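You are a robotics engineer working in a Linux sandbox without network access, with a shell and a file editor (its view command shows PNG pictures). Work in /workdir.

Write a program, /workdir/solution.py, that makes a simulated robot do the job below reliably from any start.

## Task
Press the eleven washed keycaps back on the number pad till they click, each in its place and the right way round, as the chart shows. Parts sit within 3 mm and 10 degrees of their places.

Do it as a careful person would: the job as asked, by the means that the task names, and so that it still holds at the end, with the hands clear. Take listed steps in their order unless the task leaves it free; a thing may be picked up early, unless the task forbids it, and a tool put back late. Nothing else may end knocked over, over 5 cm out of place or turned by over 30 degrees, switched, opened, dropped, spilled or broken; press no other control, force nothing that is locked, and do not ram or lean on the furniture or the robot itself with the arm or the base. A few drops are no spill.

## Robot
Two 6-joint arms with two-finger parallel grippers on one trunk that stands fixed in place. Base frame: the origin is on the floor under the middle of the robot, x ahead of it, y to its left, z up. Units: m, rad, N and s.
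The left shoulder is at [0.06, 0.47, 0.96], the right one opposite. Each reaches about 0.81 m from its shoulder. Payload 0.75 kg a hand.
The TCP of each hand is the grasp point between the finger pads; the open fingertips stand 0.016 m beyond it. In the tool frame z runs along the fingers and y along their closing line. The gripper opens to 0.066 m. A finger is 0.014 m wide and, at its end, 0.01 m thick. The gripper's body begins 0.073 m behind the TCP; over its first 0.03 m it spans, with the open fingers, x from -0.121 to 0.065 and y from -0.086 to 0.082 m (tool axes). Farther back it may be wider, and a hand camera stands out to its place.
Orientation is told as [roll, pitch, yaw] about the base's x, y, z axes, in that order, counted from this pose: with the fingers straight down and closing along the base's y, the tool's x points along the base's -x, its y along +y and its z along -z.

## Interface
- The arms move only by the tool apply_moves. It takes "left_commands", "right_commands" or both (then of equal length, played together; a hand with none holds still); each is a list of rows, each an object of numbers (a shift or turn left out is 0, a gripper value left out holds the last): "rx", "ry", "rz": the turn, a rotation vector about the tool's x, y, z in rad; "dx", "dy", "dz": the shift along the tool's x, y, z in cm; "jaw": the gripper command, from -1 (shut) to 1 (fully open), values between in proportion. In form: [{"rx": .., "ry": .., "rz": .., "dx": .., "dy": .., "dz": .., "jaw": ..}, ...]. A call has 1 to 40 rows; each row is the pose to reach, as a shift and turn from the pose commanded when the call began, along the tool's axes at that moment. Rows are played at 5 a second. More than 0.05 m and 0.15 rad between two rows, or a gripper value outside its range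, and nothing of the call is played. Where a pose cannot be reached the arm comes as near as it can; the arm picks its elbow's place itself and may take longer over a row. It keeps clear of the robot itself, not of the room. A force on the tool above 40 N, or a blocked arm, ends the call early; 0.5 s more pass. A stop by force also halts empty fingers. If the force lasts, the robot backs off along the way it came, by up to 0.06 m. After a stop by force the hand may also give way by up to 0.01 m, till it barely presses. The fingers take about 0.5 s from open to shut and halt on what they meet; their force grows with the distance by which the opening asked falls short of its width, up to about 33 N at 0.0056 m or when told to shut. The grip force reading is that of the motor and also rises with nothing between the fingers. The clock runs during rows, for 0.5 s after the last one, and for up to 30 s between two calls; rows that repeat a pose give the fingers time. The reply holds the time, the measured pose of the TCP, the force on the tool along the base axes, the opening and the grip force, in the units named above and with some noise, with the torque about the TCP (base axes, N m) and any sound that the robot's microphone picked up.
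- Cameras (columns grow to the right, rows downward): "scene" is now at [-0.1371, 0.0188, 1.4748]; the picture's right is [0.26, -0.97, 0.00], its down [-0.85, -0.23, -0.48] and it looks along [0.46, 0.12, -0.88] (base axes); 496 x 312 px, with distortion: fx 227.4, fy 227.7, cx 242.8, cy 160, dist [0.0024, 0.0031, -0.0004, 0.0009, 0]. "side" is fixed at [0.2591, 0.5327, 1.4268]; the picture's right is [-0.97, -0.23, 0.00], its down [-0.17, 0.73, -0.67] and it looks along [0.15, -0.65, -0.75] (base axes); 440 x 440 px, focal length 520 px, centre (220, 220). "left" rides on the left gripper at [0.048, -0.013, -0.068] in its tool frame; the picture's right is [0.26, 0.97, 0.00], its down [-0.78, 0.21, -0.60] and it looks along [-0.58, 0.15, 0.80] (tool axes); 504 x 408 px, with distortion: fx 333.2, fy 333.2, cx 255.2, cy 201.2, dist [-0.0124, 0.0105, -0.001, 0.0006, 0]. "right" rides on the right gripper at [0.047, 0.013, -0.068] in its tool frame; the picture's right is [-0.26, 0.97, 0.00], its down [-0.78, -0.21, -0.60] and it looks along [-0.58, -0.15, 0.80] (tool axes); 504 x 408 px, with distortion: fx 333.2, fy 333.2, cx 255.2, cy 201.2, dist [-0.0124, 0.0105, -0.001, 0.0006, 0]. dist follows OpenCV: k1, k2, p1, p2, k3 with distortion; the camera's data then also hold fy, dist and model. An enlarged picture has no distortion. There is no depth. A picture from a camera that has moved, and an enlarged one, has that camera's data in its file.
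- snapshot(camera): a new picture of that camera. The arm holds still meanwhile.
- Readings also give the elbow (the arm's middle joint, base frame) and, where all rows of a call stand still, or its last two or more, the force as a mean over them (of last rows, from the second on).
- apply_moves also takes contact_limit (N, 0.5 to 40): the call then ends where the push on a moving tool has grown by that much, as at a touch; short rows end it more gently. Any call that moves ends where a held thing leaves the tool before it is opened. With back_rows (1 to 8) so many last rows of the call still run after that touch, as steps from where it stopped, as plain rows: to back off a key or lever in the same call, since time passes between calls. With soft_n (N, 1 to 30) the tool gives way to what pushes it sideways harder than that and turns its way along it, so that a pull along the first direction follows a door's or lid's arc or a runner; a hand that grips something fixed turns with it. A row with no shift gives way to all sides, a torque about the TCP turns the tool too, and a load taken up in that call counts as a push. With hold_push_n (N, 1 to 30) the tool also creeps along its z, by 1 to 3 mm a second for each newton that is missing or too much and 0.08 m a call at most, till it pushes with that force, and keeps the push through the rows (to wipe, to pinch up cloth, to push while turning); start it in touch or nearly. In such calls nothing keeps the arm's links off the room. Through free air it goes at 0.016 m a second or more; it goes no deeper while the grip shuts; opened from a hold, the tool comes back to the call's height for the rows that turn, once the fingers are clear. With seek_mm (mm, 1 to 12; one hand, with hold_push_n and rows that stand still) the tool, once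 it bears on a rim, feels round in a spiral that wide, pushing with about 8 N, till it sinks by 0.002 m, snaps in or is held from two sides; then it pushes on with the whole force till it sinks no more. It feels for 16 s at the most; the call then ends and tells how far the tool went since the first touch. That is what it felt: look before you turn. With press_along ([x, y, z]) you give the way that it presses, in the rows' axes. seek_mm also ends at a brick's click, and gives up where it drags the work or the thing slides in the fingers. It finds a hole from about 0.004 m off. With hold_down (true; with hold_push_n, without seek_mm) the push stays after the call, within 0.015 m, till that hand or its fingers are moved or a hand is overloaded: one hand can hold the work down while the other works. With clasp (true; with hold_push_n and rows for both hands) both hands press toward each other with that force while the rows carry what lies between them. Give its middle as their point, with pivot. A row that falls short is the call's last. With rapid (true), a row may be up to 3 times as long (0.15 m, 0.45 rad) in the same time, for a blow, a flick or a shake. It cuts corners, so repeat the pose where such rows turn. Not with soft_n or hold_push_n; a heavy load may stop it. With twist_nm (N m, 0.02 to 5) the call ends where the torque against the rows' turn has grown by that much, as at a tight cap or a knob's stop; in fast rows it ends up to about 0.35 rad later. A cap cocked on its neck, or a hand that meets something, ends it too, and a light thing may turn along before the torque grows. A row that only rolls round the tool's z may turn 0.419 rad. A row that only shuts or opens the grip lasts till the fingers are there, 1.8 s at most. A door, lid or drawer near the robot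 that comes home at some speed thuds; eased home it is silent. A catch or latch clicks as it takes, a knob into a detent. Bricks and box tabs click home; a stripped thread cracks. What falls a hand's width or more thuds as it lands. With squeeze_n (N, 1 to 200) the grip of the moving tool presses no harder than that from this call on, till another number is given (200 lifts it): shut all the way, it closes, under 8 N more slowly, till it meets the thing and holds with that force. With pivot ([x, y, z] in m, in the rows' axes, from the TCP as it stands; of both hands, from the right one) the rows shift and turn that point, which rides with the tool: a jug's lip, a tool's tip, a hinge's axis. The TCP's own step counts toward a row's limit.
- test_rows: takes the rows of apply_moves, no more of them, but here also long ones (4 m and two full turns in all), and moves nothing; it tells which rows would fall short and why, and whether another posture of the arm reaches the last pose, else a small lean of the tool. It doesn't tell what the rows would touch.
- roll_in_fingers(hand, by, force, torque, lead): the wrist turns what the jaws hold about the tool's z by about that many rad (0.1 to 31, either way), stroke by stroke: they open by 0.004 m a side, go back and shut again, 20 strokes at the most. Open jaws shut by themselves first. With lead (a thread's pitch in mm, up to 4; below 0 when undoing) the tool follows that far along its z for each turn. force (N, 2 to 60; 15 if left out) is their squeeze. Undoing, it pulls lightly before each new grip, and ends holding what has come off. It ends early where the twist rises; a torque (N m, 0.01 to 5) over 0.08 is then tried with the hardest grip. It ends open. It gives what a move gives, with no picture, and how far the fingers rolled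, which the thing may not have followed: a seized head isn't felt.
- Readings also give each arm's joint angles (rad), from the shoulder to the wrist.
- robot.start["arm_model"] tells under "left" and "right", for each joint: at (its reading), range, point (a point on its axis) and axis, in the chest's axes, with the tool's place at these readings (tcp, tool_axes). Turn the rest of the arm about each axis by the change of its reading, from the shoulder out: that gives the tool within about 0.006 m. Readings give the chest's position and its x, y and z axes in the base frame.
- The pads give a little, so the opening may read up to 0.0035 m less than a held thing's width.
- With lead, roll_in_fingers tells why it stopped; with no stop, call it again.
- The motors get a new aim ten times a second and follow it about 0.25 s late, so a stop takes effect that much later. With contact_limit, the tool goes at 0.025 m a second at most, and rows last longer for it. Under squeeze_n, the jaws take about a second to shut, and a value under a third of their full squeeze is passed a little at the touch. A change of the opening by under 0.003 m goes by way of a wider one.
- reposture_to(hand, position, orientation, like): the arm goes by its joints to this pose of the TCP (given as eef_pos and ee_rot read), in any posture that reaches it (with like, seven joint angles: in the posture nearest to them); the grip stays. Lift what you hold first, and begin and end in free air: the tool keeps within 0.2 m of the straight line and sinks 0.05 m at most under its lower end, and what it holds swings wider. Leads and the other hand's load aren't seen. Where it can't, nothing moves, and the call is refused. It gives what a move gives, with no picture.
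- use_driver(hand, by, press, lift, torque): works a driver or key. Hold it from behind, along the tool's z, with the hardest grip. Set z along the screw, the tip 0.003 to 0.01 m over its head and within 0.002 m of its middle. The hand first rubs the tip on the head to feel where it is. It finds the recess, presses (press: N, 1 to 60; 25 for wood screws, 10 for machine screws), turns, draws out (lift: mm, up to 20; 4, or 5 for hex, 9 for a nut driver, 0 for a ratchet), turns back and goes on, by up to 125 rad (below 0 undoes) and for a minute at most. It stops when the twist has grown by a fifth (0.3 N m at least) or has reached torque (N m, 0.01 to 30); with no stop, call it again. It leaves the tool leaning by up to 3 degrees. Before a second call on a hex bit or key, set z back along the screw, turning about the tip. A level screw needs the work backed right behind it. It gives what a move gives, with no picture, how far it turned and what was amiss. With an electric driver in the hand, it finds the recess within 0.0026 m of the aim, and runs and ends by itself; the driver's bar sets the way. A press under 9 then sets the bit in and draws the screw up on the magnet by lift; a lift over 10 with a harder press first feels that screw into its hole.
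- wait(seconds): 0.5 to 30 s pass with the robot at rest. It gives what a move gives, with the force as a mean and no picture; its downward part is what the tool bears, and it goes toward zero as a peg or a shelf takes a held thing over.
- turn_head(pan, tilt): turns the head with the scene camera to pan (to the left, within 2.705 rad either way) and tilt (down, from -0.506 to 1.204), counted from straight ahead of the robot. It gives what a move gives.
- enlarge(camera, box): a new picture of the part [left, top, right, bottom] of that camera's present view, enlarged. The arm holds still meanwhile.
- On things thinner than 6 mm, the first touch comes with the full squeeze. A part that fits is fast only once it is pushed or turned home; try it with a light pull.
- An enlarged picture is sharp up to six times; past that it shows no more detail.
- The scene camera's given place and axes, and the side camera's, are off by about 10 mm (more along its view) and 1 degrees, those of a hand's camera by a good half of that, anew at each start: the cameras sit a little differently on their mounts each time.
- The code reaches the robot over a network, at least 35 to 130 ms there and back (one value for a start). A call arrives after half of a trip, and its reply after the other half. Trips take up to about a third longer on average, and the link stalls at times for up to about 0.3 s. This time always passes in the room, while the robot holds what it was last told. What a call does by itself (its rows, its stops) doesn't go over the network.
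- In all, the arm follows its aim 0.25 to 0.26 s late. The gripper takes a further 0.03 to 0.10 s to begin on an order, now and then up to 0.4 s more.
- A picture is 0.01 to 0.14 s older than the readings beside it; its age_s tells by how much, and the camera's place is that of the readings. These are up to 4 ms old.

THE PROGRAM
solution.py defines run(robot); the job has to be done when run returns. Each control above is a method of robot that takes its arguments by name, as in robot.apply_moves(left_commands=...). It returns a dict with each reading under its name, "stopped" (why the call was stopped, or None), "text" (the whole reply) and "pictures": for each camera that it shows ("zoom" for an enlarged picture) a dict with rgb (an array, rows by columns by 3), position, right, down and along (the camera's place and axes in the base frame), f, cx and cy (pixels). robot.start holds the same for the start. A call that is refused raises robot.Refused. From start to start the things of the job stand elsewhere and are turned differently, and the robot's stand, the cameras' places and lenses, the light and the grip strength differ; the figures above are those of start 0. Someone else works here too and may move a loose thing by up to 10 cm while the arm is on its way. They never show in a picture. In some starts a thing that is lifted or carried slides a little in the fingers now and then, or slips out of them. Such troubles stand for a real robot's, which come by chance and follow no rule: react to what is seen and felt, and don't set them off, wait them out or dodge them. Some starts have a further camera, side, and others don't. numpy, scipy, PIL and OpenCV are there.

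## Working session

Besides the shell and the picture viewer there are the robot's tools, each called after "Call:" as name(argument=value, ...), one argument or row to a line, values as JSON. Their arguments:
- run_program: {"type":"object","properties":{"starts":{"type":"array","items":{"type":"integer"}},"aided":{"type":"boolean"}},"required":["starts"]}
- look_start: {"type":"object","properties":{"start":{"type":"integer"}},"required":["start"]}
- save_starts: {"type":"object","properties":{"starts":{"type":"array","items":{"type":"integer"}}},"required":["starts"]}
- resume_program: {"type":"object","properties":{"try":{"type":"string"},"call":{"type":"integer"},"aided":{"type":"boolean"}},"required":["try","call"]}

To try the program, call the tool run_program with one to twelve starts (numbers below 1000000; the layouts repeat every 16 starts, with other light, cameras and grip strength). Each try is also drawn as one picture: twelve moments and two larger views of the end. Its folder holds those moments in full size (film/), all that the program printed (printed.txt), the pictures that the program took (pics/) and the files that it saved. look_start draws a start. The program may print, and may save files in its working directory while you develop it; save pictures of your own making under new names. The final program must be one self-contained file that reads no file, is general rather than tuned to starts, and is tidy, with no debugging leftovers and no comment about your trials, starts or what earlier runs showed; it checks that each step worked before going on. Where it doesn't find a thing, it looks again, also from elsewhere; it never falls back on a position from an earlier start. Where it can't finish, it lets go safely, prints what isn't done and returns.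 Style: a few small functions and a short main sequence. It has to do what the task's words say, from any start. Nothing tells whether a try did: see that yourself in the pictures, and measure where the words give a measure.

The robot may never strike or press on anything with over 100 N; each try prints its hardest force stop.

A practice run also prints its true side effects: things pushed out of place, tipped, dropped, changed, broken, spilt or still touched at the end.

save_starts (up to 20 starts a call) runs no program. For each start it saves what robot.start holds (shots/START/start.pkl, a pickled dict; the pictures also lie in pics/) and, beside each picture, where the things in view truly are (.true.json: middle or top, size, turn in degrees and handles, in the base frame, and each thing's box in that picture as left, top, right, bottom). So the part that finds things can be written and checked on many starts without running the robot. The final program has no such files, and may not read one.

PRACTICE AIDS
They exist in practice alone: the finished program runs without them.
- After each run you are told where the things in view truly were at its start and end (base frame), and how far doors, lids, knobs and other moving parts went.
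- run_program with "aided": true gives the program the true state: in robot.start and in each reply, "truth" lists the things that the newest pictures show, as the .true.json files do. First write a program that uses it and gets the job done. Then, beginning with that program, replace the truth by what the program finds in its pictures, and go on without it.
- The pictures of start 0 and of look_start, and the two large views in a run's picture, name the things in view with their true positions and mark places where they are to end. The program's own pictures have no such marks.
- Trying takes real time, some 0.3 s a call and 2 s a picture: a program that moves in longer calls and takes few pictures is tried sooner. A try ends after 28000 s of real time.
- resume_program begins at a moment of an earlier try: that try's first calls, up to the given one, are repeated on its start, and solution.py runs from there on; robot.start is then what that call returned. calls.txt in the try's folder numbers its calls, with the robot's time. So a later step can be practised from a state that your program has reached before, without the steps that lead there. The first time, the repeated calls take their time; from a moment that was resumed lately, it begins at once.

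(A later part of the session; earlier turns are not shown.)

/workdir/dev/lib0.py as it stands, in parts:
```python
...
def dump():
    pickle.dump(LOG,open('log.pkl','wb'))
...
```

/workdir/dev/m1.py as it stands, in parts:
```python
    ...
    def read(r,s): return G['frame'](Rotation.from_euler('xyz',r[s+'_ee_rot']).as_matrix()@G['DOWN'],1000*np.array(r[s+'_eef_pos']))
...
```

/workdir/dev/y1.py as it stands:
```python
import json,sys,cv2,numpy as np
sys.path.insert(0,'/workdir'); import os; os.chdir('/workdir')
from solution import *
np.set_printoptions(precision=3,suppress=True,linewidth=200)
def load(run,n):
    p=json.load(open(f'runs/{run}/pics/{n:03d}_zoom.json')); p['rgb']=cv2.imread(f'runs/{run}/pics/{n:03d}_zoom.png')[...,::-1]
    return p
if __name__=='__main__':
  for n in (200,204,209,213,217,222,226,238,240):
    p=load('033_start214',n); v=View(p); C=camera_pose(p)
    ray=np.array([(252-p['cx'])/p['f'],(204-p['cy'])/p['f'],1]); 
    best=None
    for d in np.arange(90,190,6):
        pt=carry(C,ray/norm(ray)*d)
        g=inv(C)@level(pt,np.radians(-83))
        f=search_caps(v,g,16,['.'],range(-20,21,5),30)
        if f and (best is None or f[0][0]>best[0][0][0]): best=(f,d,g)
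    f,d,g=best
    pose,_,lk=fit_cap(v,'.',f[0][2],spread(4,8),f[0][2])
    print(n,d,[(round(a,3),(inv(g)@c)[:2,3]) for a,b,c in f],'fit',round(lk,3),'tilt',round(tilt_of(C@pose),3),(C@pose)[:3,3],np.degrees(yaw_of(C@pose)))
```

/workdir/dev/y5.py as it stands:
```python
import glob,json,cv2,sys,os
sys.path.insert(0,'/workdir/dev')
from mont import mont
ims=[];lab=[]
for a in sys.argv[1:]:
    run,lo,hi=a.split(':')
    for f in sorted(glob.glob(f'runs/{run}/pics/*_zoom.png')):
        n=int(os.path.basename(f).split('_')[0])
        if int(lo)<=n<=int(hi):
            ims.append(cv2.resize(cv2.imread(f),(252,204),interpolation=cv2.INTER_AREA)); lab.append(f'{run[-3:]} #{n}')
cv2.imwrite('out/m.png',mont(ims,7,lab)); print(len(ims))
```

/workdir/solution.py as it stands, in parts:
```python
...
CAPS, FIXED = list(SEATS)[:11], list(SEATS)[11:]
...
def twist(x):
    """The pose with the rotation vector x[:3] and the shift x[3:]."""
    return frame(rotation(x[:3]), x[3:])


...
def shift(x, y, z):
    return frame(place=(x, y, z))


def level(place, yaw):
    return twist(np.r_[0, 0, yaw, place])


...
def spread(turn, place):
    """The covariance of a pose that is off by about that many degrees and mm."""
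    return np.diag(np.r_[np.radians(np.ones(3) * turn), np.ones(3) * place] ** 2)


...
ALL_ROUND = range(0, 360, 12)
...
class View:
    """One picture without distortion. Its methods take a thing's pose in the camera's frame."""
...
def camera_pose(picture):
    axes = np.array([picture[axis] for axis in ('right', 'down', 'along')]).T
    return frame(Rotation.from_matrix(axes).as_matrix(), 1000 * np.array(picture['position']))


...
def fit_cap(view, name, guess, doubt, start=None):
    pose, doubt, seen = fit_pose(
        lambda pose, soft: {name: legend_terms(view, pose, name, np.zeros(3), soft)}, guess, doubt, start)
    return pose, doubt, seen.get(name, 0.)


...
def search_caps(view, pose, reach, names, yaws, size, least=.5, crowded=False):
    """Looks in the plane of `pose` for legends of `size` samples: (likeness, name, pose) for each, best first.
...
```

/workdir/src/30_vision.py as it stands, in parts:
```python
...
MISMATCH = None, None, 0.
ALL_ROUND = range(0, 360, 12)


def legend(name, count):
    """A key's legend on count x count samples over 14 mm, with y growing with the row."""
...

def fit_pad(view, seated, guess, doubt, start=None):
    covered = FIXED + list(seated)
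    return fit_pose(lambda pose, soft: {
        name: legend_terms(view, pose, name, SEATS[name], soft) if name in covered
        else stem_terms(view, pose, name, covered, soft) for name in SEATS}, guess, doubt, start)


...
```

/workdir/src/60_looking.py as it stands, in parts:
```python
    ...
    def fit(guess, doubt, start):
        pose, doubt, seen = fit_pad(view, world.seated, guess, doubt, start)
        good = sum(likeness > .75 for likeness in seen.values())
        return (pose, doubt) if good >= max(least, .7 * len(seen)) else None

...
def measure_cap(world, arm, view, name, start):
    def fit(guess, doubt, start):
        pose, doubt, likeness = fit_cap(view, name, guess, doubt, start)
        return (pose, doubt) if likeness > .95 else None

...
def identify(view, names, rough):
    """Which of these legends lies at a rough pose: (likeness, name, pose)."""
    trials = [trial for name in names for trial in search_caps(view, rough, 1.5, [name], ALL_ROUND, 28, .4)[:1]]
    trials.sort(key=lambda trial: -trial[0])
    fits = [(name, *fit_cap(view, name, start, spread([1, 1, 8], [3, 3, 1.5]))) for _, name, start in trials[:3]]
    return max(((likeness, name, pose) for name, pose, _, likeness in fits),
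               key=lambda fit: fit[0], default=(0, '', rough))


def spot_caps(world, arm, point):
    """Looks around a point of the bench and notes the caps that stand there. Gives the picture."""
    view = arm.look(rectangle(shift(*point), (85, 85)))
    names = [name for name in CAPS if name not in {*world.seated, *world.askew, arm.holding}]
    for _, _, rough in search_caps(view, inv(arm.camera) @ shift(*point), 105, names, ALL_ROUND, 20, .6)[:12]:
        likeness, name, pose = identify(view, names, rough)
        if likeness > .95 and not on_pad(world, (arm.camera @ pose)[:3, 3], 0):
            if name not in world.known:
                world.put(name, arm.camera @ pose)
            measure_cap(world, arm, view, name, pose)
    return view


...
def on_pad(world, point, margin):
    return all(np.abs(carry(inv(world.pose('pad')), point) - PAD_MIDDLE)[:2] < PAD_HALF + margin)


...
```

Call:
run_program(
  starts=[230,224,225,226,227,228,229,231,232,233,234,235],
  aided=false,
)

```text
start 230: the program ran to its end; ended at 900 s after 563 calls; force stops 0; side effects: none; picture: runs/034_start230/film.png
truly, at the start (base frame, m): number pad middle [0.479, 0.083, 0.754], turned -94.0 degrees; nine keycap middle [0.463, 0.194, 0.746], turned 138.0 degrees; eight keycap middle [0.47, 0.285, 0.746], turned -85.0 degrees; seven keycap middle [0.427, 0.0, 0.746], turned -96.0 degrees; six keycap middle [0.36, -0.051, 0.746], turned -90.0 degrees; five keycap middle [0.416, 0.215, 0.746], turned -177.0 degrees; four keycap middle [0.385, 0.122, 0.746], turned -10.0 degrees; three keycap middle [0.466, 0.358, 0.746], turned -100.0 degrees; two keycap middle [0.405, -0.111, 0.746], turned 120.0 degrees; one keycap middle [0.517, 0.207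, 0.746], turned -90.0 degrees; point keycap middle [0.428, 0.288, 0.746], turned -83.0 degrees; zero keycap middle [0.55, -0.017, 0.746], turned 90.0 degrees; new memory stick middle [0.38, 0.43, 0.763], turned -90.0 degrees; new memory stick middle [0.42, 0.43, 0.763], turned -90.0 degrees; new clock cell middle [0.483, 0.414, 0.758], turned -90.0 degrees; small gold heatsink middle [0.518, 0.34, 0.747], turned -82.0 degrees
truly, at the end (base frame, m): number pad middle [0.477, 0.084, 0.754], turned -94.0 degrees; nine keycap middle [0.492, 0.074, 0.763], turned -94.0 degrees; eight keycap middle [0.493, 0.093, 0.763], turned -94.0 degrees; seven keycap middle [0.494, 0.112, 0.763], turned -94.0 degrees; six keycap middle [0.473, 0.075, 0.763], turned -95.0 degrees; five keycap middle [0.474, 0.094, 0.763], turned -94.0 degrees; four keycap middle [0.475, 0.113, 0.763], turned -93.0 degrees; three keycap middle [0.454, 0.076, 0.763], turned -94.0 degrees; two keycap middle [0.455, 0.095, 0.763], turned -88.0 degrees; one keycap middle [0.456, 0.114, 0.763], turned -93.0 degrees; point keycap middle [0.435, 0.077, 0.763], turned -94.0 degrees; zero keycap middle [0.437, 0.106, 0.763], turned -88.0 degrees; new memory stick middle [0.38, 0.43, 0.763], turned -90.0 degrees; new memory stick middle [0.42, 0.43, 0.763], turned -90.0 degrees; new clock cell middle [0.483, 0.414, 0.758], turned -90.0 degrees; red graphics card middle [0.54, 0.473, 0.786], turned -90.0 degrees
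advance('0',): stopped in row 1 (right hand): the held thing left the tool; the commanded pose is now the measured one
advance('0',): it is not where it was
advance('8',): stopped in row 7 (left hand): the held thing left the tool; the commanded pose is now the measured one
advance('7',): the cap does not lie on its stem
Not pressed on: none

start 224: the program ran to its end; ended at 782 s after 486 calls; force stops 0; side effects: none; picture: runs/034_start224/film.png
truly, at the start (base frame, m): number pad middle [0.416, -0.018, 0.754], turned -87.0 degrees; nine keycap middle [0.398, 0.062, 0.746], turned -115.0 degrees; eight keycap middle [0.35, 0.112, 0.746], turned 113.0 degrees; seven keycap middle [0.414, -0.121, 0.746], turned -104.0 degrees; six keycap middle [0.415, -0.185, 0.746], turned 147.0 degrees; five keycap middle [0.307, -0.015, 0.746], turned -46.0 degrees; four keycap middle [0.343, -0.127, 0.746], turned -34.0 degrees; three keycap middle [0.301, 0.198, 0.746], turned 132.0 degrees; two keycap middle [0.487, -0.145, 0.746], turned -79.0 degrees; one keycap middle [0.435, 0.106, 0.746], turned -97.0 degrees; point keycap middle [0.483, 0.122, 0.746], turned 156.0 degrees; zero keycap middle [0.521, -0.032, 0.746], turned -176.0 degrees; new memory stick middle [0.33, 0.33, 0.763], turned -90.0 degrees; new memory stick middle [0.37, 0.33, 0.763], turned -90.0 degrees; small gold heatsink middle [0.468, 0.24, 0.747], turned -82.0 degrees; new clock cell middle [0.433, 0.314, 0.758], turned -90.0 degrees
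truly, at the end (base frame, m): number pad middle [0.413, -0.019, 0.754], turned -87.0 degrees; nine keycap middle [0.429, -0.028, 0.763], turned -88.0 degrees; eight keycap middle [0.428, -0.009, 0.763], turned -86.0 degrees; seven keycap middle [0.427, 0.01, 0.763], turned -87.0 degrees; six keycap middle [0.41, -0.029, 0.763], turned -87.0 degrees; five keycap middle [0.409, -0.01, 0.763], turned -85.0 degrees; four keycap middle [0.408, 0.009, 0.763], turned -87.0 degrees; three keycap middle [0.391, -0.03, 0.763], turned -88.0 degrees; two keycap middle [0.39, -0.011, 0.763], turned -87.0 degrees; one keycap middle [0.389, 0.008, 0.763], turned -87.0 degrees; point keycap middle [0.372, -0.031, 0.763], turned -84.0 degrees; zero keycap middle [0.37, -0.002, 0.763], turned -91.0 degrees; new memory stick middle [0.33, 0.33, 0.763], turned -90.0 degrees; new memory stick middle [0.37, 0.33, 0.763], turned -90.0 degrees; red graphics card middle [0.49, 0.373, 0.786], turned -90.0 degrees; new clock cell middle [0.433, 0.314, 0.758], turned -90.0 degrees
advance('3',): it is not where it was
Not pressed on: none

start 225: the program ran to its end; ended at 846 s after 520 calls; force stops 0; side effects: none; picture: runs/034_start225/film.png
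truly, at the start (base frame, m): number pad middle [0.511, -0.091, 0.754], turned -100.0 degrees; nine keycap middle [0.474, -0.008, 0.746], turned -157.0 degrees; eight keycap middle [0.597, 0.037, 0.746], turned -78.0 degrees; seven keycap middle [0.522, -0.19, 0.746], turned -113.0 degrees; six keycap middle [0.562, -0.315, 0.746], turned 10.0 degrees; five keycap middle [0.458, -0.188, 0.746], turned 43.0 degrees; four keycap middle [0.425, -0.254, 0.746], turned -57.0 degrees; three keycap middle [0.504, 0.087, 0.746], turned -74.0 degrees; two keycap middle [0.476, -0.314, 0.746], turned -10.0 degrees; one keycap middle [0.486, 0.042, 0.746], turned 147.0 degrees; point keycap middle [0.543, 0.021, 0.746], turned -146.0 degrees; zero keycap middle [0.579, -0.199, 0.746], turned -123.0 degrees; new memory stick middle [0.43, 0.23, 0.763], turned -90.0 degrees; new memory stick middle [0.47, 0.23, 0.763], turned -90.0 degrees; new clock cell middle [0.533, 0.214, 0.758], turned -90.0 degrees; small gold heatsink middle [0.568, 0.14, 0.747], turned -82.0 degrees
truly, at the end (base frame, m): number pad middle [0.51, -0.092, 0.754], turned -100.0 degrees; nine keycap middle [0.523, -0.104, 0.763], turned -99.0 degrees; eight keycap middle [0.526, -0.085, 0.763], turned -100.0 degrees; seven keycap middle [0.53, -0.066, 0.763], turned -99.0 degrees; six keycap middle [0.505, -0.101, 0.763], turned -101.0 degrees; five keycap middle [0.508, -0.082, 0.763], turned -98.0 degrees; four keycap middle [0.511, -0.063, 0.763], turned -99.0 degrees; three keycap middle [0.486, -0.098, 0.763], turned -100.0 degrees; two keycap middle [0.489, -0.079, 0.763], turned -96.0 degrees; one keycap middle [0.492, -0.06, 0.763], turned -102.0 degrees; point keycap middle [0.467, -0.094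, 0.763], turned -99.0 degrees; zero keycap middle [0.472, -0.066, 0.763], turned -100.0 degrees; new memory stick middle [0.43, 0.23, 0.763], turned -90.0 degrees; new memory stick middle [0.47, 0.23, 0.763], turned -90.0 degrees; red graphics card middle [0.59, 0.273, 0.786], turned -90.0 degrees; new clock cell middle [0.533, 0.214, 0.758], turned -90.0 degrees
advance('4',): it is not where it was
advance('5',): the cap does not click
advance('2',): stopped in row 7 (right hand): the held thing left the tool; the commanded pose is now the measured one
Not pressed on: none

start 226: the program ran to its end; ended at 703 s after 463 calls; force stops 0; side effects: none; picture: runs/034_start226/film.png
truly, at the start (base frame, m): number pad middle [0.381, -0.097, 0.754], turned -81.0 degrees; nine keycap middle [0.428, 0.03, 0.746], turned 64.0 degrees; eight keycap middle [0.306, 0.074, 0.746], turned -175.0 degrees; seven keycap middle [0.372, -0.202, 0.746], turned 171.0 degrees; six keycap middle [0.512, -0.286, 0.746], turned -160.0 degrees; five keycap middle [0.262, -0.054, 0.746], turned 64.0 degrees; four keycap middle [0.311, -0.249, 0.746], turned -166.0 degrees; three keycap middle [0.261, 0.059, 0.746], turned -129.0 degrees; two keycap middle [0.401, -0.284, 0.746], turned -83.0 degrees; one keycap middle [0.322, 0.013, 0.746], turned -134.0 degrees; point keycap middle [0.425, 0.088, 0.746], turned -27.0 degrees; zero keycap middle [0.464, -0.269, 0.746], turned -51.0 degrees; small gold heatsink middle [0.418, 0.14, 0.747], turned -82.0 degrees; new memory stick middle [0.28, 0.23, 0.763], turned -90.0 degrees; new memory stick middle [0.32, 0.23, 0.763], turned -90.0 degrees; new clock cell middle [0.383, 0.214, 0.758], turned -90.0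 degrees
truly, at the end (base frame, m): number pad middle [0.381, -0.097, 0.754], turned -81.0 degrees; nine keycap middle [0.397, -0.104, 0.763], turned -81.0 degrees; eight keycap middle [0.394, -0.086, 0.763], turned -81.0 degrees; seven keycap middle [0.391, -0.067, 0.763], turned -76.0 degrees; six keycap middle [0.378, -0.107, 0.763], turned -80.0 degrees; five keycap middle [0.375, -0.089, 0.763], turned -82.0 degrees; four keycap middle [0.372, -0.07, 0.763], turned -83.0 degrees; three keycap middle [0.359, -0.11, 0.763], turned -81.0 degrees; two keycap middle [0.357, -0.091, 0.763], turned -81.0 degrees; one keycap middle [0.354, -0.073, 0.763], turned -82.0 degrees; point keycap middle [0.341, -0.113, 0.763], turned -81.0 degrees; zero keycap middle [0.336, -0.085, 0.763], turned -81.0 degrees; red graphics card middle [0.44, 0.273, 0.786], turned -90.0 degrees; new memory stick middle [0.28, 0.23, 0.763], turned -90.0 degrees; new memory stick middle [0.32, 0.23, 0.763], turned -90.0 degrees; new clock cell middle [0.383, 0.214, 0.758], turned -90.0 degrees
advance('4',): stopped in row 4 (right hand): the held thing left the tool; the commanded pose is now the measured one
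Not pressed on: none

start 227: the program ran to its end; ended at 688 s after 438 calls; force stops 0; side effects: none; picture: runs/034_start227/film.png
truly, at the start (base frame, m): number pad middle [0.349, 0.018, 0.754], turned -100.0 degrees; nine keycap middle [0.465, 0.041, 0.746], turned -143.0 degrees; eight keycap middle [0.274, 0.189, 0.746], turned -155.0 degrees; seven keycap middle [0.352, -0.067, 0.746], turned -92.0 degrees; six keycap middle [0.445, -0.011, 0.746], turned 88.0 degrees; five keycap middle [0.293, 0.145, 0.746], turned 90.0 degrees; four keycap middle [0.281, -0.143, 0.746], turned 53.0 degrees; three keycap middle [0.364, 0.183, 0.746], turned 105.0 degrees; two keycap middle [0.246, -0.019, 0.746], turned 6.0 degrees; one keycap middle [0.351, 0.132, 0.746], turned 83.0 degrees; point keycap middle [0.441, 0.123, 0.746], turned -76.0 degrees; zero keycap middle [0.453, -0.118, 0.746], turned 175.0 degrees; small gold heatsink middle [0.418, 0.29, 0.747], turned -82.0 degrees; new memory stick middle [0.32, 0.38, 0.763], turned -90.0 degrees; new memory stick middle [0.28, 0.38, 0.763], turned -90.0 degrees; new clock cell middle [0.383, 0.364, 0.758], turned -90.0 degrees
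truly, at the end (base frame, m): number pad middle [0.35, 0.017, 0.754], turned -100.0 degrees; nine keycap middle [0.363, 0.005, 0.763], turned -101.0 degrees; eight keycap middle [0.366, 0.024, 0.763], turned -99.0 degrees; seven keycap middle [0.37, 0.043, 0.763], turned -100.0 degrees; six keycap middle [0.345, 0.008, 0.763], turned -99.0 degrees; five keycap middle [0.348, 0.027, 0.763], turned -100.0 degrees; four keycap middle [0.351, 0.046, 0.763], turned -102.0 degrees; three keycap middle [0.326, 0.012, 0.763], turned -100.0 degrees; two keycap middle [0.329, 0.03, 0.763], turned -100.0 degrees; one keycap middle [0.332, 0.049, 0.763], turned -101.0 degrees; point keycap middle [0.307, 0.015, 0.763], turned -99.0 degrees; zero keycap middle [0.312, 0.043, 0.763], turned -100.0 degrees; new memory stick middle [0.28, 0.38, 0.763], turned -90.0 degrees; new memory stick middle [0.32, 0.38, 0.763], turned -90.0 degrees; red graphics card middle [0.44, 0.423, 0.786], turned -90.0 degrees; new clock cell middle [0.383, 0.364, 0.758], turned -90.0 degrees
Not pressed on: none

start 228: the program ran to its end; ended at 890 s after 546 calls; force stops 0; side effects: none; picture: runs/034_start228/film.png
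truly, at the start (base frame, m): number pad middle [0.383, 0.025, 0.754], turned -91.0 degrees; nine keycap middle [0.472, 0.089, 0.746], turned -156.0 degrees; eight keycap middle [0.432, 0.148, 0.746], turned -102.0 degrees; seven keycap middle [0.271, 0.031, 0.746], turned 143.0 degrees; six keycap middle [0.324, -0.097, 0.746], turned -176.0 degrees; five keycap middle [0.272, 0.137, 0.746], turned 142.0 degrees; four keycap middle [0.28, -0.011, 0.746], turned 94.0 degrees; three keycap middle [0.259, 0.227, 0.746], turned -116.0 degrees; two keycap middle [0.402, -0.101, 0.746], turned 146.0 degrees; one keycap middle [0.315, 0.133, 0.746], turned -77.0 degrees; point keycap middle [0.389, 0.202, 0.746], turned -137.0 degrees; zero keycap middle [0.451, -0.092, 0.746], turned 109.0 degrees; small gold heatsink middle [0.418, 0.29, 0.747], turned -82.0 degrees; blue network card middle [0.471, 0.356, 0.786], turned -90.0 degrees; new clock cell middle [0.383, 0.364, 0.758], turned -90.0 degrees; new memory stick middle [0.32, 0.38, 0.763], turned -90.0 degrees
truly, at the end (base frame, m): number pad middle [0.38, 0.022, 0.754], turned -90.0 degrees; nine keycap middle [0.395, 0.012, 0.763], turned -91.0 degrees; eight keycap middle [0.395, 0.031, 0.763], turned -91.0 degrees; seven keycap middle [0.395, 0.05, 0.763], turned -90.0 degrees; six keycap middle [0.376, 0.012, 0.763], turned -88.0 degrees; five keycap middle [0.376, 0.031, 0.763], turned -90.0 degrees; four keycap middle [0.376, 0.05, 0.763], turned -89.0 degrees; three keycap middle [0.357, 0.012, 0.763], turned -90.0 degrees; two keycap middle [0.357, 0.031, 0.763], turned -97.0 degrees; one keycap middle [0.357, 0.05, 0.763], turned -89.0 degrees; point keycap middle [0.338, 0.012, 0.763], turned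 -89.0 degrees; zero keycap middle [0.338, 0.041, 0.763], turned -90.0 degrees; new memory stick middle [0.28, 0.38, 0.763], turned -90.0 degrees; new memory stick middle [0.32, 0.38, 0.763], turned -90.0 degrees; red graphics card middle [0.44, 0.423, 0.786], turned -90.0 degrees; new clock cell middle [0.383, 0.364, 0.758], turned -90.0 degrees
advance('6',): stopped in row 4 (right hand): the held thing left the tool; the commanded pose is now the measured one
advance('8',): stopped in row 4 (left hand): the held thing left the tool; the commanded pose is now the measured one
Not pressed on: none

start 229: the program ran to its end; ended at 744 s after 463 calls; force stops 0; side effects: none; picture: runs/034_start229/film.png
truly, at the start (base frame, m): number pad middle [0.446, -0.036, 0.754], turned -66.0 degrees; nine keycap middle [0.473, 0.076, 0.746], turned 170.0 degrees; eight keycap middle [0.467, 0.195, 0.746], turned -163.0 degrees; seven keycap middle [0.502, -0.179, 0.746], turned 74.0 degrees; six keycap middle [0.399, -0.129, 0.746], turned 4.0 degrees; five keycap middle [0.365, 0.092, 0.746], turned -168.0 degrees; four keycap middle [0.412, -0.19, 0.746], turned -174.0 degrees; three keycap middle [0.357, 0.174, 0.746], turned 22.0 degrees; two keycap middle [0.368, -0.196, 0.746], turned 118.0 degrees; one keycap middle [0.489, 0.134, 0.746], turned 51.0 degrees; point keycap middle [0.531, 0.167, 0.746], turned 128.0 degrees; zero keycap middle [0.545, -0.15, 0.746], turned 91.0 degrees; new memory stick middle [0.38, 0.33, 0.763], turned -90.0 degrees; new memory stick middle [0.42, 0.33, 0.763], turned -90.0 degrees; small gold heatsink middle [0.518, 0.24, 0.747], turned -82.0 degrees
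truly, at the end (base frame, m): number pad middle [0.445, -0.036, 0.754], turned -66.0 degrees; nine keycap middle [0.463, -0.039, 0.763], turned -70.0 degrees; eight keycap middle [0.455, -0.021, 0.763], turned -66.0 degrees; seven keycap middle [0.447, -0.004, 0.763], turned -65.0 degrees; six keycap middle [0.445, -0.046, 0.763], turned -67.0 degrees; five keycap middle [0.437, -0.029, 0.763], turned -65.0 degrees; four keycap middle [0.429, -0.012, 0.763], turned -66.0 degrees; three keycap middle [0.428, -0.054, 0.763], turned -65.0 degrees; two keycap middle [0.42, -0.037, 0.763], turned -66.0 degrees; one keycap middle [0.412, -0.02, 0.763], turned -66.0 degrees; point keycap middle [0.411, -0.062, 0.763], turned -66.0 degrees; zero keycap middle [0.399, -0.036, 0.763], turned -66.0 degrees; new memory stick middle [0.38, 0.33, 0.763], turned -90.0 degrees; new memory stick middle [0.42, 0.33, 0.763], turned -90.0 degrees; red graphics card middle [0.54, 0.373, 0.786], turned -90.0 degrees; new clock cell middle [0.483, 0.314, 0.758], turned -90.0 degrees
Not pressed on: none

start 231: the program ran to its end; ended at 862 s after 543 calls; force stops 0; side effects: none; picture: runs/034_start231/film.png
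truly, at the start (base frame, m): number pad middle [0.374, -0.084, 0.754], turned -94.0 degrees; nine keycap middle [0.4, 0.077, 0.746], turned -97.0 degrees; eight keycap middle [0.325, 0.068, 0.746], turned -68.0 degrees; seven keycap middle [0.481, -0.091, 0.746], turned -126.0 degrees; six keycap middle [0.315, -0.248, 0.746], turned 119.0 degrees; five keycap middle [0.259, -0.013, 0.746], turned -2.0 degrees; four keycap middle [0.261, -0.062, 0.746], turned -121.0 degrees; three keycap middle [0.301, 0.158, 0.746], turned 177.0 degrees; two keycap middle [0.26, -0.17, 0.746], turned -74.0 degrees; one keycap middle [0.468, -0.02, 0.746], turned -58.0 degrees; point keycap middle [0.45, 0.088, 0.746], turned 165.0 degrees; zero keycap middle [0.47, -0.162, 0.746], turned -106.0 degrees; small gold heatsink middle [0.418, 0.19, 0.747], turned -82.0 degrees; new memory stick middle [0.28, 0.28, 0.763], turned -90.0 degrees; new memory stick middle [0.32, 0.28, 0.763], turned -90.0 degrees; new clock cell middle [0.383, 0.264, 0.758], turned -90.0 degrees
truly, at the end (base frame, m): number pad middle [0.373, -0.084, 0.754], turned -94.0 degrees; nine keycap middle [0.387, -0.094, 0.763], turned -94.0 degrees; eight keycap middle [0.389, -0.075, 0.763], turned -94.0 degrees; seven keycap middle [0.39, -0.056, 0.763], turned -95.0 degrees; six keycap middle [0.368, -0.093, 0.763], turned -95.0 degrees; five keycap middle [0.37, -0.074, 0.763], turned -95.0 degrees; four keycap middle [0.371, -0.055, 0.763], turned -93.0 degrees; three keycap middle [0.349, -0.092, 0.763], turned -95.0 degrees; two keycap middle [0.351, -0.073, 0.763], turned -94.0 degrees; one keycap middle [0.352, -0.054, 0.763], turned -94.0 degrees; point keycap middle [0.33, -0.09, 0.763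], turned -94.0 degrees; zero keycap middle [0.332, -0.062, 0.763], turned -94.0 degrees; new memory stick middle [0.28, 0.28, 0.763], turned -90.0 degrees; new memory stick middle [0.32, 0.28, 0.763], turned -90.0 degrees; red graphics card middle [0.44, 0.323, 0.786], turned -90.0 degrees; new clock cell middle [0.383, 0.264, 0.758], turned -90.0 degrees
advance('5',): stopped in row 20 (right hand): the held thing left the tool; the commanded pose is now the measured one
advance('5',): stopped in row 4 (right hand): the held thing left the tool; the commanded pose is now the measured one
advance('7',): the cap is not seen to sit between the fingers
advance('3',): it is not where it was
Not pressed on: none

start 232: the program ran to its end; ended at 736 s after 465 calls; force stops 0; side effects: none; picture: runs/034_start232/film.png
truly, at the start (base frame, m): number pad middle [0.348, -0.07, 0.754], turned -94.0 degrees; nine keycap middle [0.494, -0.005, 0.746], turned 107.0 degrees; eight keycap middle [0.371, 0.203, 0.746], turned 24.0 degrees; seven keycap middle [0.37, -0.169, 0.746], turned -100.0 degrees; six keycap middle [0.275, -0.195, 0.746], turned -54.0 degrees; five keycap middle [0.452, -0.005, 0.746], turned 82.0 degrees; four keycap middle [0.323, -0.177, 0.746], turned -55.0 degrees; three keycap middle [0.294, 0.157, 0.746], turned 131.0 degrees; two keycap middle [0.283, -0.256, 0.746], turned -14.0 degrees; one keycap middle [0.383, 0.065, 0.746], turned 147.0 degrees; point keycap middle [0.426, 0.114, 0.746], turned -109.0 degrees; zero keycap middle [0.496, -0.113, 0.746], turned 124.0 degrees; small gold heatsink middle [0.418, 0.19, 0.747], turned -82.0 degrees; new clock cell middle [0.383, 0.264, 0.758], turned -90.0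 degrees; new memory stick middle [0.32, 0.28, 0.763], turned -90.0 degrees; blue network card middle [0.472, 0.256, 0.786], turned -90.0 degrees
truly, at the end (base frame, m): number pad middle [0.347, -0.07, 0.754], turned -94.0 degrees; nine keycap middle [0.361, -0.081, 0.763], turned -95.0 degrees; eight keycap middle [0.363, -0.062, 0.763], turned -92.0 degrees; seven keycap middle [0.364, -0.043, 0.763], turned -94.0 degrees; six keycap middle [0.342, -0.08, 0.763], turned -94.0 degrees; five keycap middle [0.344, -0.061, 0.763], turned -87.0 degrees; four keycap middle [0.345, -0.042, 0.763], turned -94.0 degrees; three keycap middle [0.323, -0.078, 0.763], turned -96.0 degrees; two keycap middle [0.325, -0.059, 0.763], turned -94.0 degrees; one keycap middle [0.326, -0.04, 0.763], turned -87.0 degrees; point keycap middle [0.304, -0.077, 0.763], turned -98.0 degrees; zero keycap middle [0.306, -0.049, 0.763], turned -94.0 degrees; new memory stick middle [0.28, 0.28, 0.763], turned -90.0 degrees; new memory stick middle [0.32, 0.28, 0.763], turned -90.0 degrees; red graphics card middle [0.44, 0.323, 0.786], turned -90.0 degrees; new clock cell middle [0.383, 0.264, 0.758], turned -90.0 degrees
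advance('6',): it is not where it was
advance('3',): the cap does not click
Not pressed on: none

start 233: the program ran to its end; ended at 770 s after 496 calls; force stops 0; side effects: none; picture: runs/034_start233/film.png
truly, at the start (base frame, m): number pad middle [0.368, 0.03, 0.754], turned -90.0 degrees; nine keycap middle [0.306, 0.118, 0.746], turned -149.0 degrees; eight keycap middle [0.49, 0.197, 0.746], turned -55.0 degrees; seven keycap middle [0.264, 0.011, 0.746], turned 56.0 degrees; six keycap middle [0.319, -0.104, 0.746], turned -154.0 degrees; five keycap middle [0.248, 0.079, 0.746], turned 17.0 degrees; four keycap middle [0.321, -0.062, 0.746], turned -103.0 degrees; three keycap middle [0.363, 0.175, 0.746], turned 174.0 degrees; two keycap middle [0.266, -0.055, 0.746], turned 112.0 degrees; one keycap middle [0.464, 0.02, 0.746], turned -24.0 degrees; point keycap middle [0.502, 0.145, 0.746], turned -73.0 degrees; zero keycap middle [0.524, -0.103, 0.746], turned -149.0 degrees; small gold heatsink middle [0.418, 0.29, 0.747], turned -82.0 degrees; new clock cell middle [0.383, 0.364, 0.758], turned -90.0 degrees; new memory stick middle [0.32, 0.38, 0.763], turned -90.0 degrees; key layout chart middle [0.635, 0.122, 0.873], turned -93.0 degrees
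truly, at the end (base frame, m): number pad middle [0.367, 0.029, 0.754], turned -90.0 degrees; nine keycap middle [0.382, 0.02, 0.763], turned -90.0 degrees; eight keycap middle [0.382, 0.039, 0.763], turned -90.0 degrees; seven keycap middle [0.382, 0.058, 0.763], turned -90.0 degrees; six keycap middle [0.363, 0.02, 0.763], turned -90.0 degrees; five keycap middle [0.363, 0.039, 0.763], turned -90.0 degrees; four keycap middle [0.363, 0.058, 0.763], turned -90.0 degrees; three keycap middle [0.344, 0.02, 0.763], turned -90.0 degrees; two keycap middle [0.344, 0.039, 0.763], turned -90.0 degrees; one keycap middle [0.344, 0.058, 0.763], turned -91.0 degrees; point keycap middle [0.325, 0.02, 0.763], turned -91.0 degrees; zero keycap middle [0.325, 0.048, 0.763], turned -90.0 degrees; new memory stick middle [0.28, 0.38, 0.763], turned -90.0 degrees; new memory stick middle [0.32, 0.38, 0.763], turned -90.0 degrees; red graphics card middle [0.44, 0.423, 0.786], turned -90.0 degrees; new clock cell middle [0.383, 0.364, 0.758], turned -90.0 degrees
advance('4',): the cap does not lie on its stem
Not pressed on: none

start 234: the program ran to its end; ended at 1084 s after 672 calls; force stops 0; side effects: none; picture: runs/034_start234/film.png
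truly, at the start (base frame, m): number pad middle [0.537, -0.025, 0.754], turned -74.0 degrees; nine keycap middle [0.644, 0.074, 0.746], turned 94.0 degrees; eight keycap middle [0.421, 0.043, 0.746], turned -79.0 degrees; seven keycap middle [0.51, -0.15, 0.746], turned 153.0 degrees; six keycap middle [0.5, -0.197, 0.746], turned -57.0 degrees; five keycap middle [0.441, -0.045, 0.746], turned -177.0 degrees; four keycap middle [0.427, -0.096, 0.746], turned 17.0 degrees; three keycap middle [0.534, 0.174, 0.746], turned -80.0 degrees; two keycap middle [0.422, -0.163, 0.746], turned -44.0 degrees; one keycap middle [0.518, 0.101, 0.746], turned -132.0 degrees; point keycap middle [0.486, 0.162, 0.746], turned 138.0 degrees; zero keycap middle [0.622, -0.135, 0.746], turned 150.0 degrees; new memory stick middle [0.43, 0.33, 0.763], turned -90.0 degrees; new memory stick middle [0.47, 0.33, 0.763], turned -90.0 degrees; small gold heatsink middle [0.568, 0.24, 0.747], turned -82.0 degrees; blue network card middle [0.622, 0.306, 0.786], turned -90.0 degrees
truly, at the end (base frame, m): number pad middle [0.53, -0.029, 0.754], turned -71.0 degrees; nine keycap middle [0.547, -0.033, 0.763], turned -71.0 degrees; eight keycap middle [0.541, -0.015, 0.763], turned -72.0 degrees; seven keycap middle [0.534, 0.003, 0.763], turned -70.0 degrees; six keycap middle [0.529, -0.04, 0.763], turned -70.0 degrees; five keycap middle [0.523, -0.022, 0.763], turned -71.0 degrees; four keycap middle [0.516, -0.004, 0.763], turned -71.0 degrees; three keycap middle [0.511, -0.046, 0.763], turned -71.0 degrees; two keycap middle [0.505, -0.028, 0.763], turned -71.0 degrees; one keycap middle [0.498, -0.01, 0.763], turned -65.0 degrees; point keycap middle [0.493, -0.052, 0.763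], turned -69.0 degrees; zero keycap middle [0.483, -0.025, 0.763], turned -70.0 degrees; new memory stick middle [0.43, 0.33, 0.763], turned -90.0 degrees; new memory stick middle [0.47, 0.33, 0.763], turned -90.0 degrees; red graphics card middle [0.59, 0.373, 0.786], turned -90.0 degrees; small gold heatsink middle [0.568, 0.24, 0.747], turned -82.0 degrees
advance('7',): the cap does not click
Not pressed on: none

start 235: the program ran to its end; ended at 824 s after 504 calls; force stops 0; side effects: none; picture: runs/034_start235/film.png
truly, at the start (base frame, m): number pad middle [0.5, -0.156, 0.754], turned -2.0 degrees; nine keycap middle [0.499, -0.036, 0.746], turned -124.0 degrees; eight keycap middle [0.514, 0.049, 0.746], turned -136.0 degrees; seven keycap middle [0.37, -0.225, 0.746], turned -46.0 degrees; six keycap middle [0.476, -0.301, 0.746], turned 20.0 degrees; five keycap middle [0.313, -0.014, 0.746], turned 158.0 degrees; four keycap middle [0.421, -0.161, 0.746], turned 78.0 degrees; three keycap middle [0.367, 0.105, 0.746], turned 71.0 degrees; two keycap middle [0.327, -0.161, 0.746], turned -97.0 degrees; one keycap middle [0.379, -0.094, 0.746], turned -56.0 degrees; point keycap middle [0.558, 0.085, 0.746], turned -62.0 degrees; zero keycap middle [0.551, -0.273, 0.746], turned -169.0 degrees; new memory stick middle [0.33, 0.23, 0.763], turned -90.0 degrees; new memory stick middle [0.37, 0.23, 0.763], turned -90.0 degrees; small gold heatsink middle [0.468, 0.14, 0.747], turned -82.0 degrees; blue network card middle [0.522, 0.206, 0.786], turned -90.0 degrees
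truly, at the end (base frame, m): number pad middle [0.499, -0.156, 0.754], turned -2.0 degrees; nine keycap middle [0.509, -0.141, 0.763], turned -2.0 degrees; eight keycap middle [0.49, -0.14, 0.763], turned -2.0 degrees; seven keycap middle [0.471, -0.14, 0.763], turned -2.0 degrees; six keycap middle [0.508, -0.16, 0.763], turned -1.0 degrees; five keycap middle [0.489, -0.16, 0.763], turned -2.0 degrees; four keycap middle [0.47, -0.159, 0.763], turned -2.0 degrees; three keycap middle [0.508, -0.179, 0.763], turned -4.0 degrees; two keycap middle [0.489, -0.179, 0.763], turned -2.0 degrees; one keycap middle [0.47, -0.178, 0.763], turned -8.0 degrees; point keycap middle [0.507, -0.198, 0.763], turned -8.0 degrees; zero keycap middle [0.478, -0.197, 0.763], turned -2.0 degrees; new memory stick middle [0.33, 0.23, 0.763], turned -90.0 degrees; new memory stick middle [0.37, 0.23, 0.763], turned -90.0 degrees; red graphics card middle [0.49, 0.273, 0.786], turned -90.0 degrees; blue network card middle [0.522, 0.206, 0.786], turned -90.0 degrees
advance('.',): stopped in row 6 (right hand): the held thing left the tool; the commanded pose is now the measured one
Not pressed on: none
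```

```bash
cd /workdir; cp solution.py out/final_v4.py; cp -r src out/src_v8; cat > dev/y7.py <<'E'
# close views: likeness of the right reading and of its upside-down twin
from y1 import *
import glob,pickle
from multiprocessing import Pool
TWIN={'6':'9','9':'6','0':'0','8':'8'}
def one(run):
    out=[]
    for f in sorted(glob.glob(f'runs/{run}/pics/*_zoom.json'))[30:]:
        n=int(f.split('/')[-1].split('_')[0]); p=json.load(open(f)); C=camera_pose(p)
        if not(C[2,3]<900 and p['f']>600): continue
        p=load(run,n); v=View(p); ray=C[:3,:3]@np.array([(252-p['cx'])/p['f'],(204-p['cy'])/p['f'],1])
        best=None
        for d in ({(754-C[2,3])/ray[2],(770-C[2,3])/ray[2],88/norm(ray)}):
            f=search_caps(v,inv(C)@shift(*C[:3,3]+ray*d),7,list(TWIN),ALL_ROUND,20,.75,True)
            if f and (best is None or f[0][0]>best[0]): best=f[0]
        if best is None: continue
        pose,_,lk=fit_cap(v,best[1],best[2],spread([3,3,8],[3,3,8]))
        pose,_,lk=fit_cap(v,best[1],pose,spread([3,3,8],[3,3,8]))
        if lk<.9: continue
        t=search_caps(v,pose@twist([0,0,np.pi,0,0,0]),7,[TWIN[best[1]]],range(-8,9,4),28,.3,True)
        lt=fit_cap(v,TWIN[best[1]],t[0][2],spread(4,8))[2] if t else 0
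        out.append((run,n,best[1],float(lk),float(lt),(C@pose)[2,3],norm(pose[:3,3]),(inv(pose)@t[0][2])[:2,3] if t else None))
    return out
if __name__=='__main__':
    runs=[r.split('/')[1] for r in sorted(glob.glob('runs/03[234]_*'))]
    R=sum(Pool(2).map(one,runs),[]); pickle.dump(R,open('out/y7.pkl','wb'))
    for names in ('69','0','8'):
        g=[r for r in R if r[2] in names and max(r[3:5])>.96]
        hi=np.array([max(r[3:5]) for r in g]); lo=np.array([min(r[3:5]) for r in g])
        print(names,len(g),'right',np.percentile(hi,[1,10,50]),'twin',np.percentile(lo,[50,90,99,100]),'gap',np.percentile(hi-lo,[0,1,10]),'offset',np.median([r[7] for r in g if r[7] is not None],axis=0))
        for r in sorted(g,key=lambda r:-min(r[3:5]))[:4]: print('   ',r[0][-3:],r[1],r[2],'%.3f %.3f z %.0f d %.0f'%r[3:7])
E
cd dev; export OMP_NUM_THREADS=1 OPENBLAS_NUM_THREADS=1; time python3 y7.py
```

```text
69 386 right [0.969 0.988 0.997] twin [0.93  0.959 0.967 0.975] gap [0.021 0.029 0.038] offset [-0.5  3.5]
    229 393 9 0.999 0.975 z 751 d 127
    223 412 6 0.971 0.998 z 762 d 120
    219 467 9 0.999 0.970 z 760 d 119
    209 252 6 0.998 0.968 z 756 d 97
0 164 right [0.976 0.991 0.998] twin [0.916 0.958 0.963 0.964] gap [0.025 0.032 0.039] offset [0.  3.5]
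    235 110 0 0.998 0.964 z 746 d 110
    235 108 0 0.998 0.964 z 746 d 138
    212 143 0 0.997 0.963 z 738 d 139
    212 123 0 0.997 0.963 z 738 d 140
8 205 right [0.969 0.984 0.997] twin [0.911 0.924 0.928 0.928] gap [0.068 0.07  0.073] offset [0.  3.5]
    224 294 8 0.999 0.928 z 754 d 123
    208 318 8 0.996 0.928 z 757 d 99
    215 340 8 0.998 0.928 z 762 d 78
    225 291 8 0.999 0.928 z 751 d 116
real	1m25.952s
user	2m26.118s
sys	0m1.609s
```

```bash
cd /workdir; python3 dev/y5.py 032_start213:84:160; cat src/35_shapes.py | sed -n '95,135p'
```

```text
24


def fit_shape(view, name, guess, doubt, start):
    """Refines the pose of a cap that may lie any way up: (likeness, pose). A legend counts for more than edges."""
    def marks(pose, soft):
        return {'edges': edge_terms(view, pose, name, soft),
                'legend': top_in_sight(start) and legend_terms(view, pose, name, np.zeros(3), soft)}

    pose, _, seen = fit_pose(marks, guess, doubt, start)
    if top_in_sight(pose):
        return 6 * (seen.get('legend', 0) - .87) + seen.get('edges', 0) / 2, pose
    likeness = seen.get('edges', 0) - roughness(view, pose, name) - .4 * dullness(view, pose, name)
    middle, beside = (view.flat(view.gray, pose, grid((x, 0, -CAP_HEIGHT), 1.4, 4))[0].mean() for x in (0, 5.5))
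    return likeness - (unit(inv(pose)[:3, 3])[2] < -.3 and middle > .8 * beside), pose


def search_legend(view, pose, reach, name, count):
    """Looks for a legend at any tilt around the middle of a frame; gives that many poses."""
    ray = unit(inv(pose)[:3, 3])
    square = pose @ frame(rotation(np.cross((0, 0, 1), ray)), 5 * ray)
    planes = [square @ twist([tilt * np.cos(way), tilt * np.sin(way), 0, 0, 0, 0])
              for tilt, ways in ((0, 1), (.5, 6), (.8, 10), (1.05, 14))
              for way in np.linspace(0, 2 * np.pi, ways, False)]
    found = [(score, pose) for plane in planes
             for score, _, pose in search_caps(view, plane, 1.3 * reach, [name], ALL_ROUND, 20, .6, True)[:2]]
    return [pose for _, pose in sorted(found, key=lambda trial: -trial[0])[:count]]


@cache
def postures(name):
    """Turns that cover all the ways in which a cap may lie."""
    step, pitches = (7.5, [*range(-30, 31, 10), 80]) if name == '0' else (15, range(-30, 31, 15))
    angles = list(product(np.arange(0, 360, step), pitches, np.linspace(0, 180, 12)))
    return Rotation.from_euler('ZYX', angles, degrees=True).as_matrix()


def search_shapes(view, pose, reach, name, count):
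    """Looks for a cap's edges around the middle of a level frame; gives that many poses."""
    rim, ray = round(1.3 * norm(cap_corners(name)[1])) + 5, unit(inv(pose)[:3, 3])
    size = 2 * (reach + rim) + 1
    patch, clear = view.flat(view.tone, pose, grid(np.zeros(3), size / 2, 3 * size))
```

View /workdir/out/m.png

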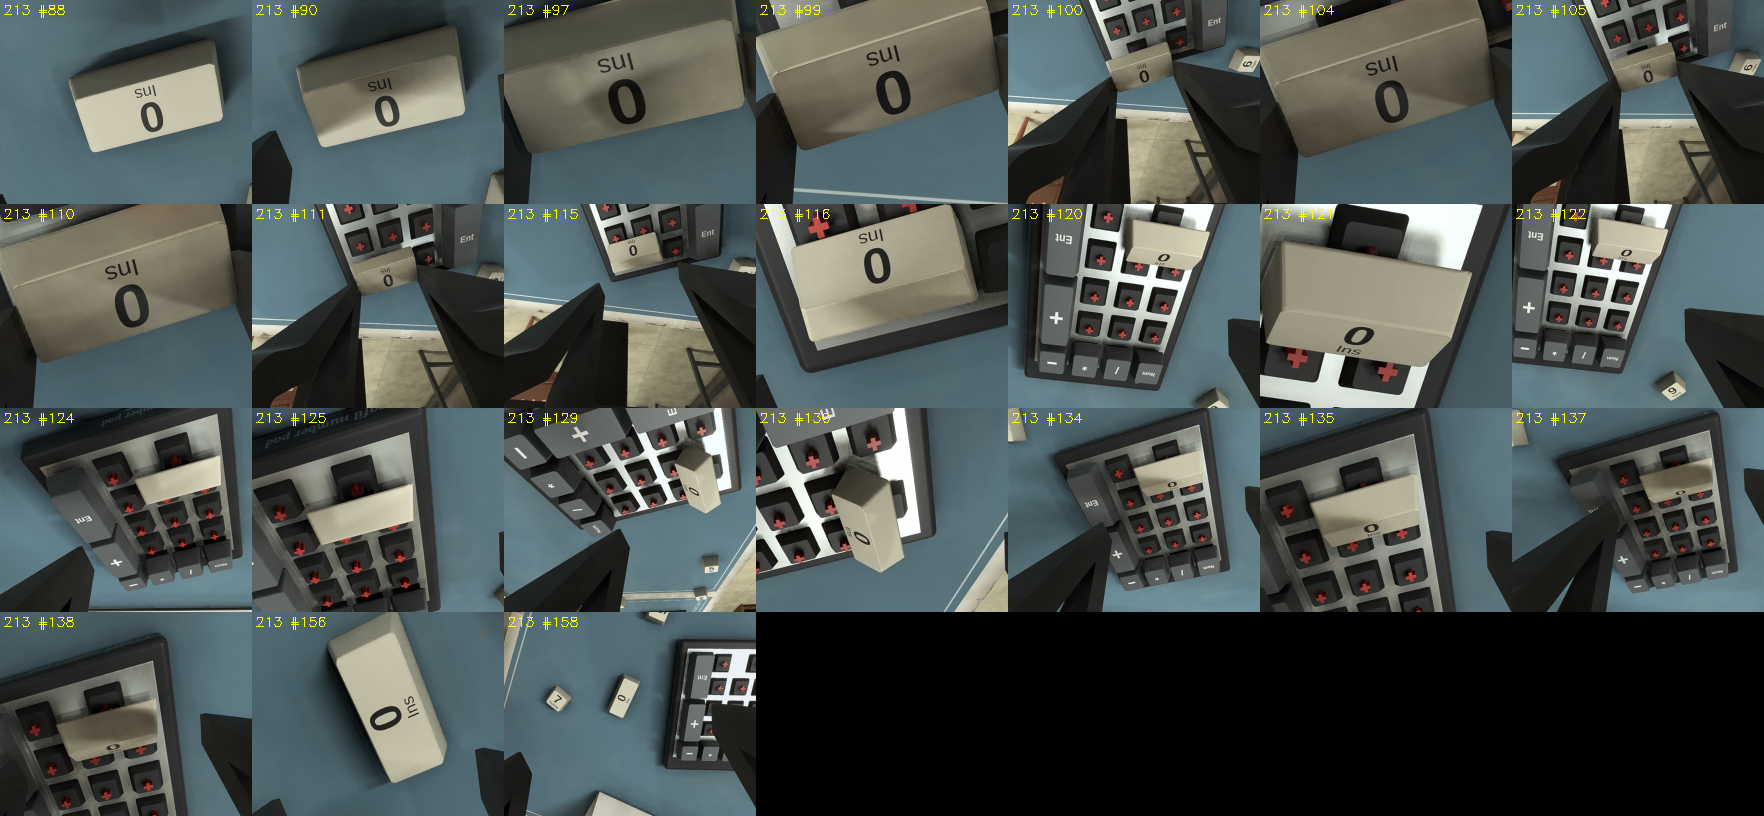

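```bash
cd /workdir; python3 - <<'E'
def sub(f,a,b):
    s=open(f).read(); assert s.count(a)==1,(f,a); open(f,'w').write(s.replace(a,b))
sub('src/30_vision.py',"""ALL_ROUND = range(0, 360, 12)
""","""ALL_ROUND = range(0, 360, 12)
# Digits that look alike when they are turned round about their middle; only the small print differs.
TWINS, TURNED_ROUND = {'6': '9', '9': '6', '0': '0', '8': '8'}, level((0, 3.5, 0), np.pi)
""")
sub('src/30_vision.py',"""def fit_pad(view, seated""",'''def read_turned_round(view, name, pose):
    """The other way to read a legend: (likeness, name, pose)."""
    if name not in TWINS:
        return 0, name, pose
    pose, _, likeness = fit_cap(view, TWINS[name], pose @ TURNED_ROUND, spread(4, 8))
    return likeness, TWINS[name], pose


def fit_pad(view, seated''')
sub('src/60_looking.py',"return (pose, doubt) if likeness > .95 else None","return (pose, doubt) if likeness > max(.95, read_turned_round(view, name, pose)[0]) else None")
sub('src/60_looking.py',"""    fits = [(name, *fit_cap(view, name, start, spread([1, 1, 8], [3, 3, 1.5]))) for _, name, start in trials[:3]]
    return max(((likeness, name, pose) for name, pose, _, likeness in fits),
               key=lambda fit: fit[0], default=(0, '', rough))
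""","""    readings = [(0, '', rough)]
    for _, name, start in trials[:3]:
        pose, _, likeness = fit_cap(view, name, start, spread([1, 1, 8], [3, 3, 1.5]))
        readings += [(likeness, name, pose), read_turned_round(view, name, pose)]
    return max(readings, key=lambda reading: reading[0])
""")
sub('src/60_looking.py',"if likeness > .95 and not on_pad(world, (arm.camera @ pose)[:3, 3], 0):","if likeness > .95 and name in names and not on_pad(world, (arm.camera @ pose)[:3, 3], 0):")
E
cat src/[1-9]*.py > solution.py; python3 dev/lint.py; ls shots | tr '\n' ' '
cat > dev/y8.py <<'E'
# close views: the best wrong reading of each cap
from y1 import *
import glob,pickle,collections
from multiprocessing import Pool
def one(run):
    out=[]
    for f in sorted(glob.glob(f'runs/{run}/pics/*_zoom.json'))[30::5]:
        n=int(f.split('/')[-1].split('_')[0]); p=json.load(open(f)); C=camera_pose(p)
        if not(C[2,3]<900 and p['f']>600): continue
        p=load(run,n); v=View(p); ray=C[:3,:3]@np.array([(252-p['cx'])/p['f'],(204-p['cy'])/p['f'],1])
        f=search_caps(v,inv(C)@shift(*C[:3,3]+ray*(754-C[2,3])/ray[2]),7,CAPS,ALL_ROUND,20,.8,True)
        if not f: continue
        _,name,pose=f[0]
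        for _ in range(2): pose,_,lk=fit_cap(v,name,pose,spread([3,3,8],[3,3,8]))
        tw=read_turned_round(v,name,pose)
        if tw[0]>lk: lk,name,pose=tw; tw=read_turned_round(v,name,pose)
        if lk<.98: continue
        for other in CAPS:
            for q in (0,90,180,270):
                if (other,q)==(name,0): continue
                t=search_caps(v,pose,5,[other],range(q-40,q+45,10),20,.6,True)
                if t: out.append((name,other,q,float(fit_cap(v,other,t[0][2],spread(4,8))[2]),float(tw[0])))
    return out
if __name__=='__main__':
    runs=[r.split('/')[1] for r in sorted(glob.glob('runs/034_*'))]
    G=collections.defaultdict(list)
    for r in sum(Pool(2).map(one,runs),[]): G[r[:3]].append(r[3:])
    for k,g in sorted(G.items(),key=lambda kv:-np.max(kv[1],axis=0)[0])[:14]: print(k,len(g),np.max(g,axis=0),np.median(g,axis=0))
E
cd dev; export OMP_NUM_THREADS=1 OPENBLAS_NUM_THREADS=1; time python3 y8.py
```

```text
unused globals ['run']
long lines []
0 1 10 11 12 13 14 15 2 3 4 5 6 7 8 9 ('9', '6', 180) 14 [0.965 0.966] [0.944 0.945]
('0', '0', 180) 8 [0.964 0.964] [0.937 0.937]
('6', '9', 180) 9 [0.962 0.966] [0.894 0.899]
('8', '8', 180) 12 [0.93 0.93] [0.921 0.921]
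('9', '8', 180) 14 [0.899 0.966] [0.888 0.945]
('6', '8', 0) 9 [0.897 0.966] [0.894 0.899]
('8', '9', 180) 12 [0.894 0.93 ] [0.865 0.921]
('8', '6', 0) 12 [0.892 0.93 ] [0.889 0.921]
('5', '9', 180) 4 [0.874 0.   ] [0.856 0.   ]
('5', '6', 0) 4 [0.874 0.   ] [0.871 0.   ]
('6', '0', 0) 9 [0.873 0.966] [0.87  0.899]
('9', '0', 0) 14 [0.87  0.966] [0.869 0.945]
('9', '5', 180) 14 [0.87  0.966] [0.846 0.945]
('0', '6', 0) 8 [0.868 0.964] [0.863 0.937]
real	0m30.237s
user	0m56.354s
sys	0m0.224s
```

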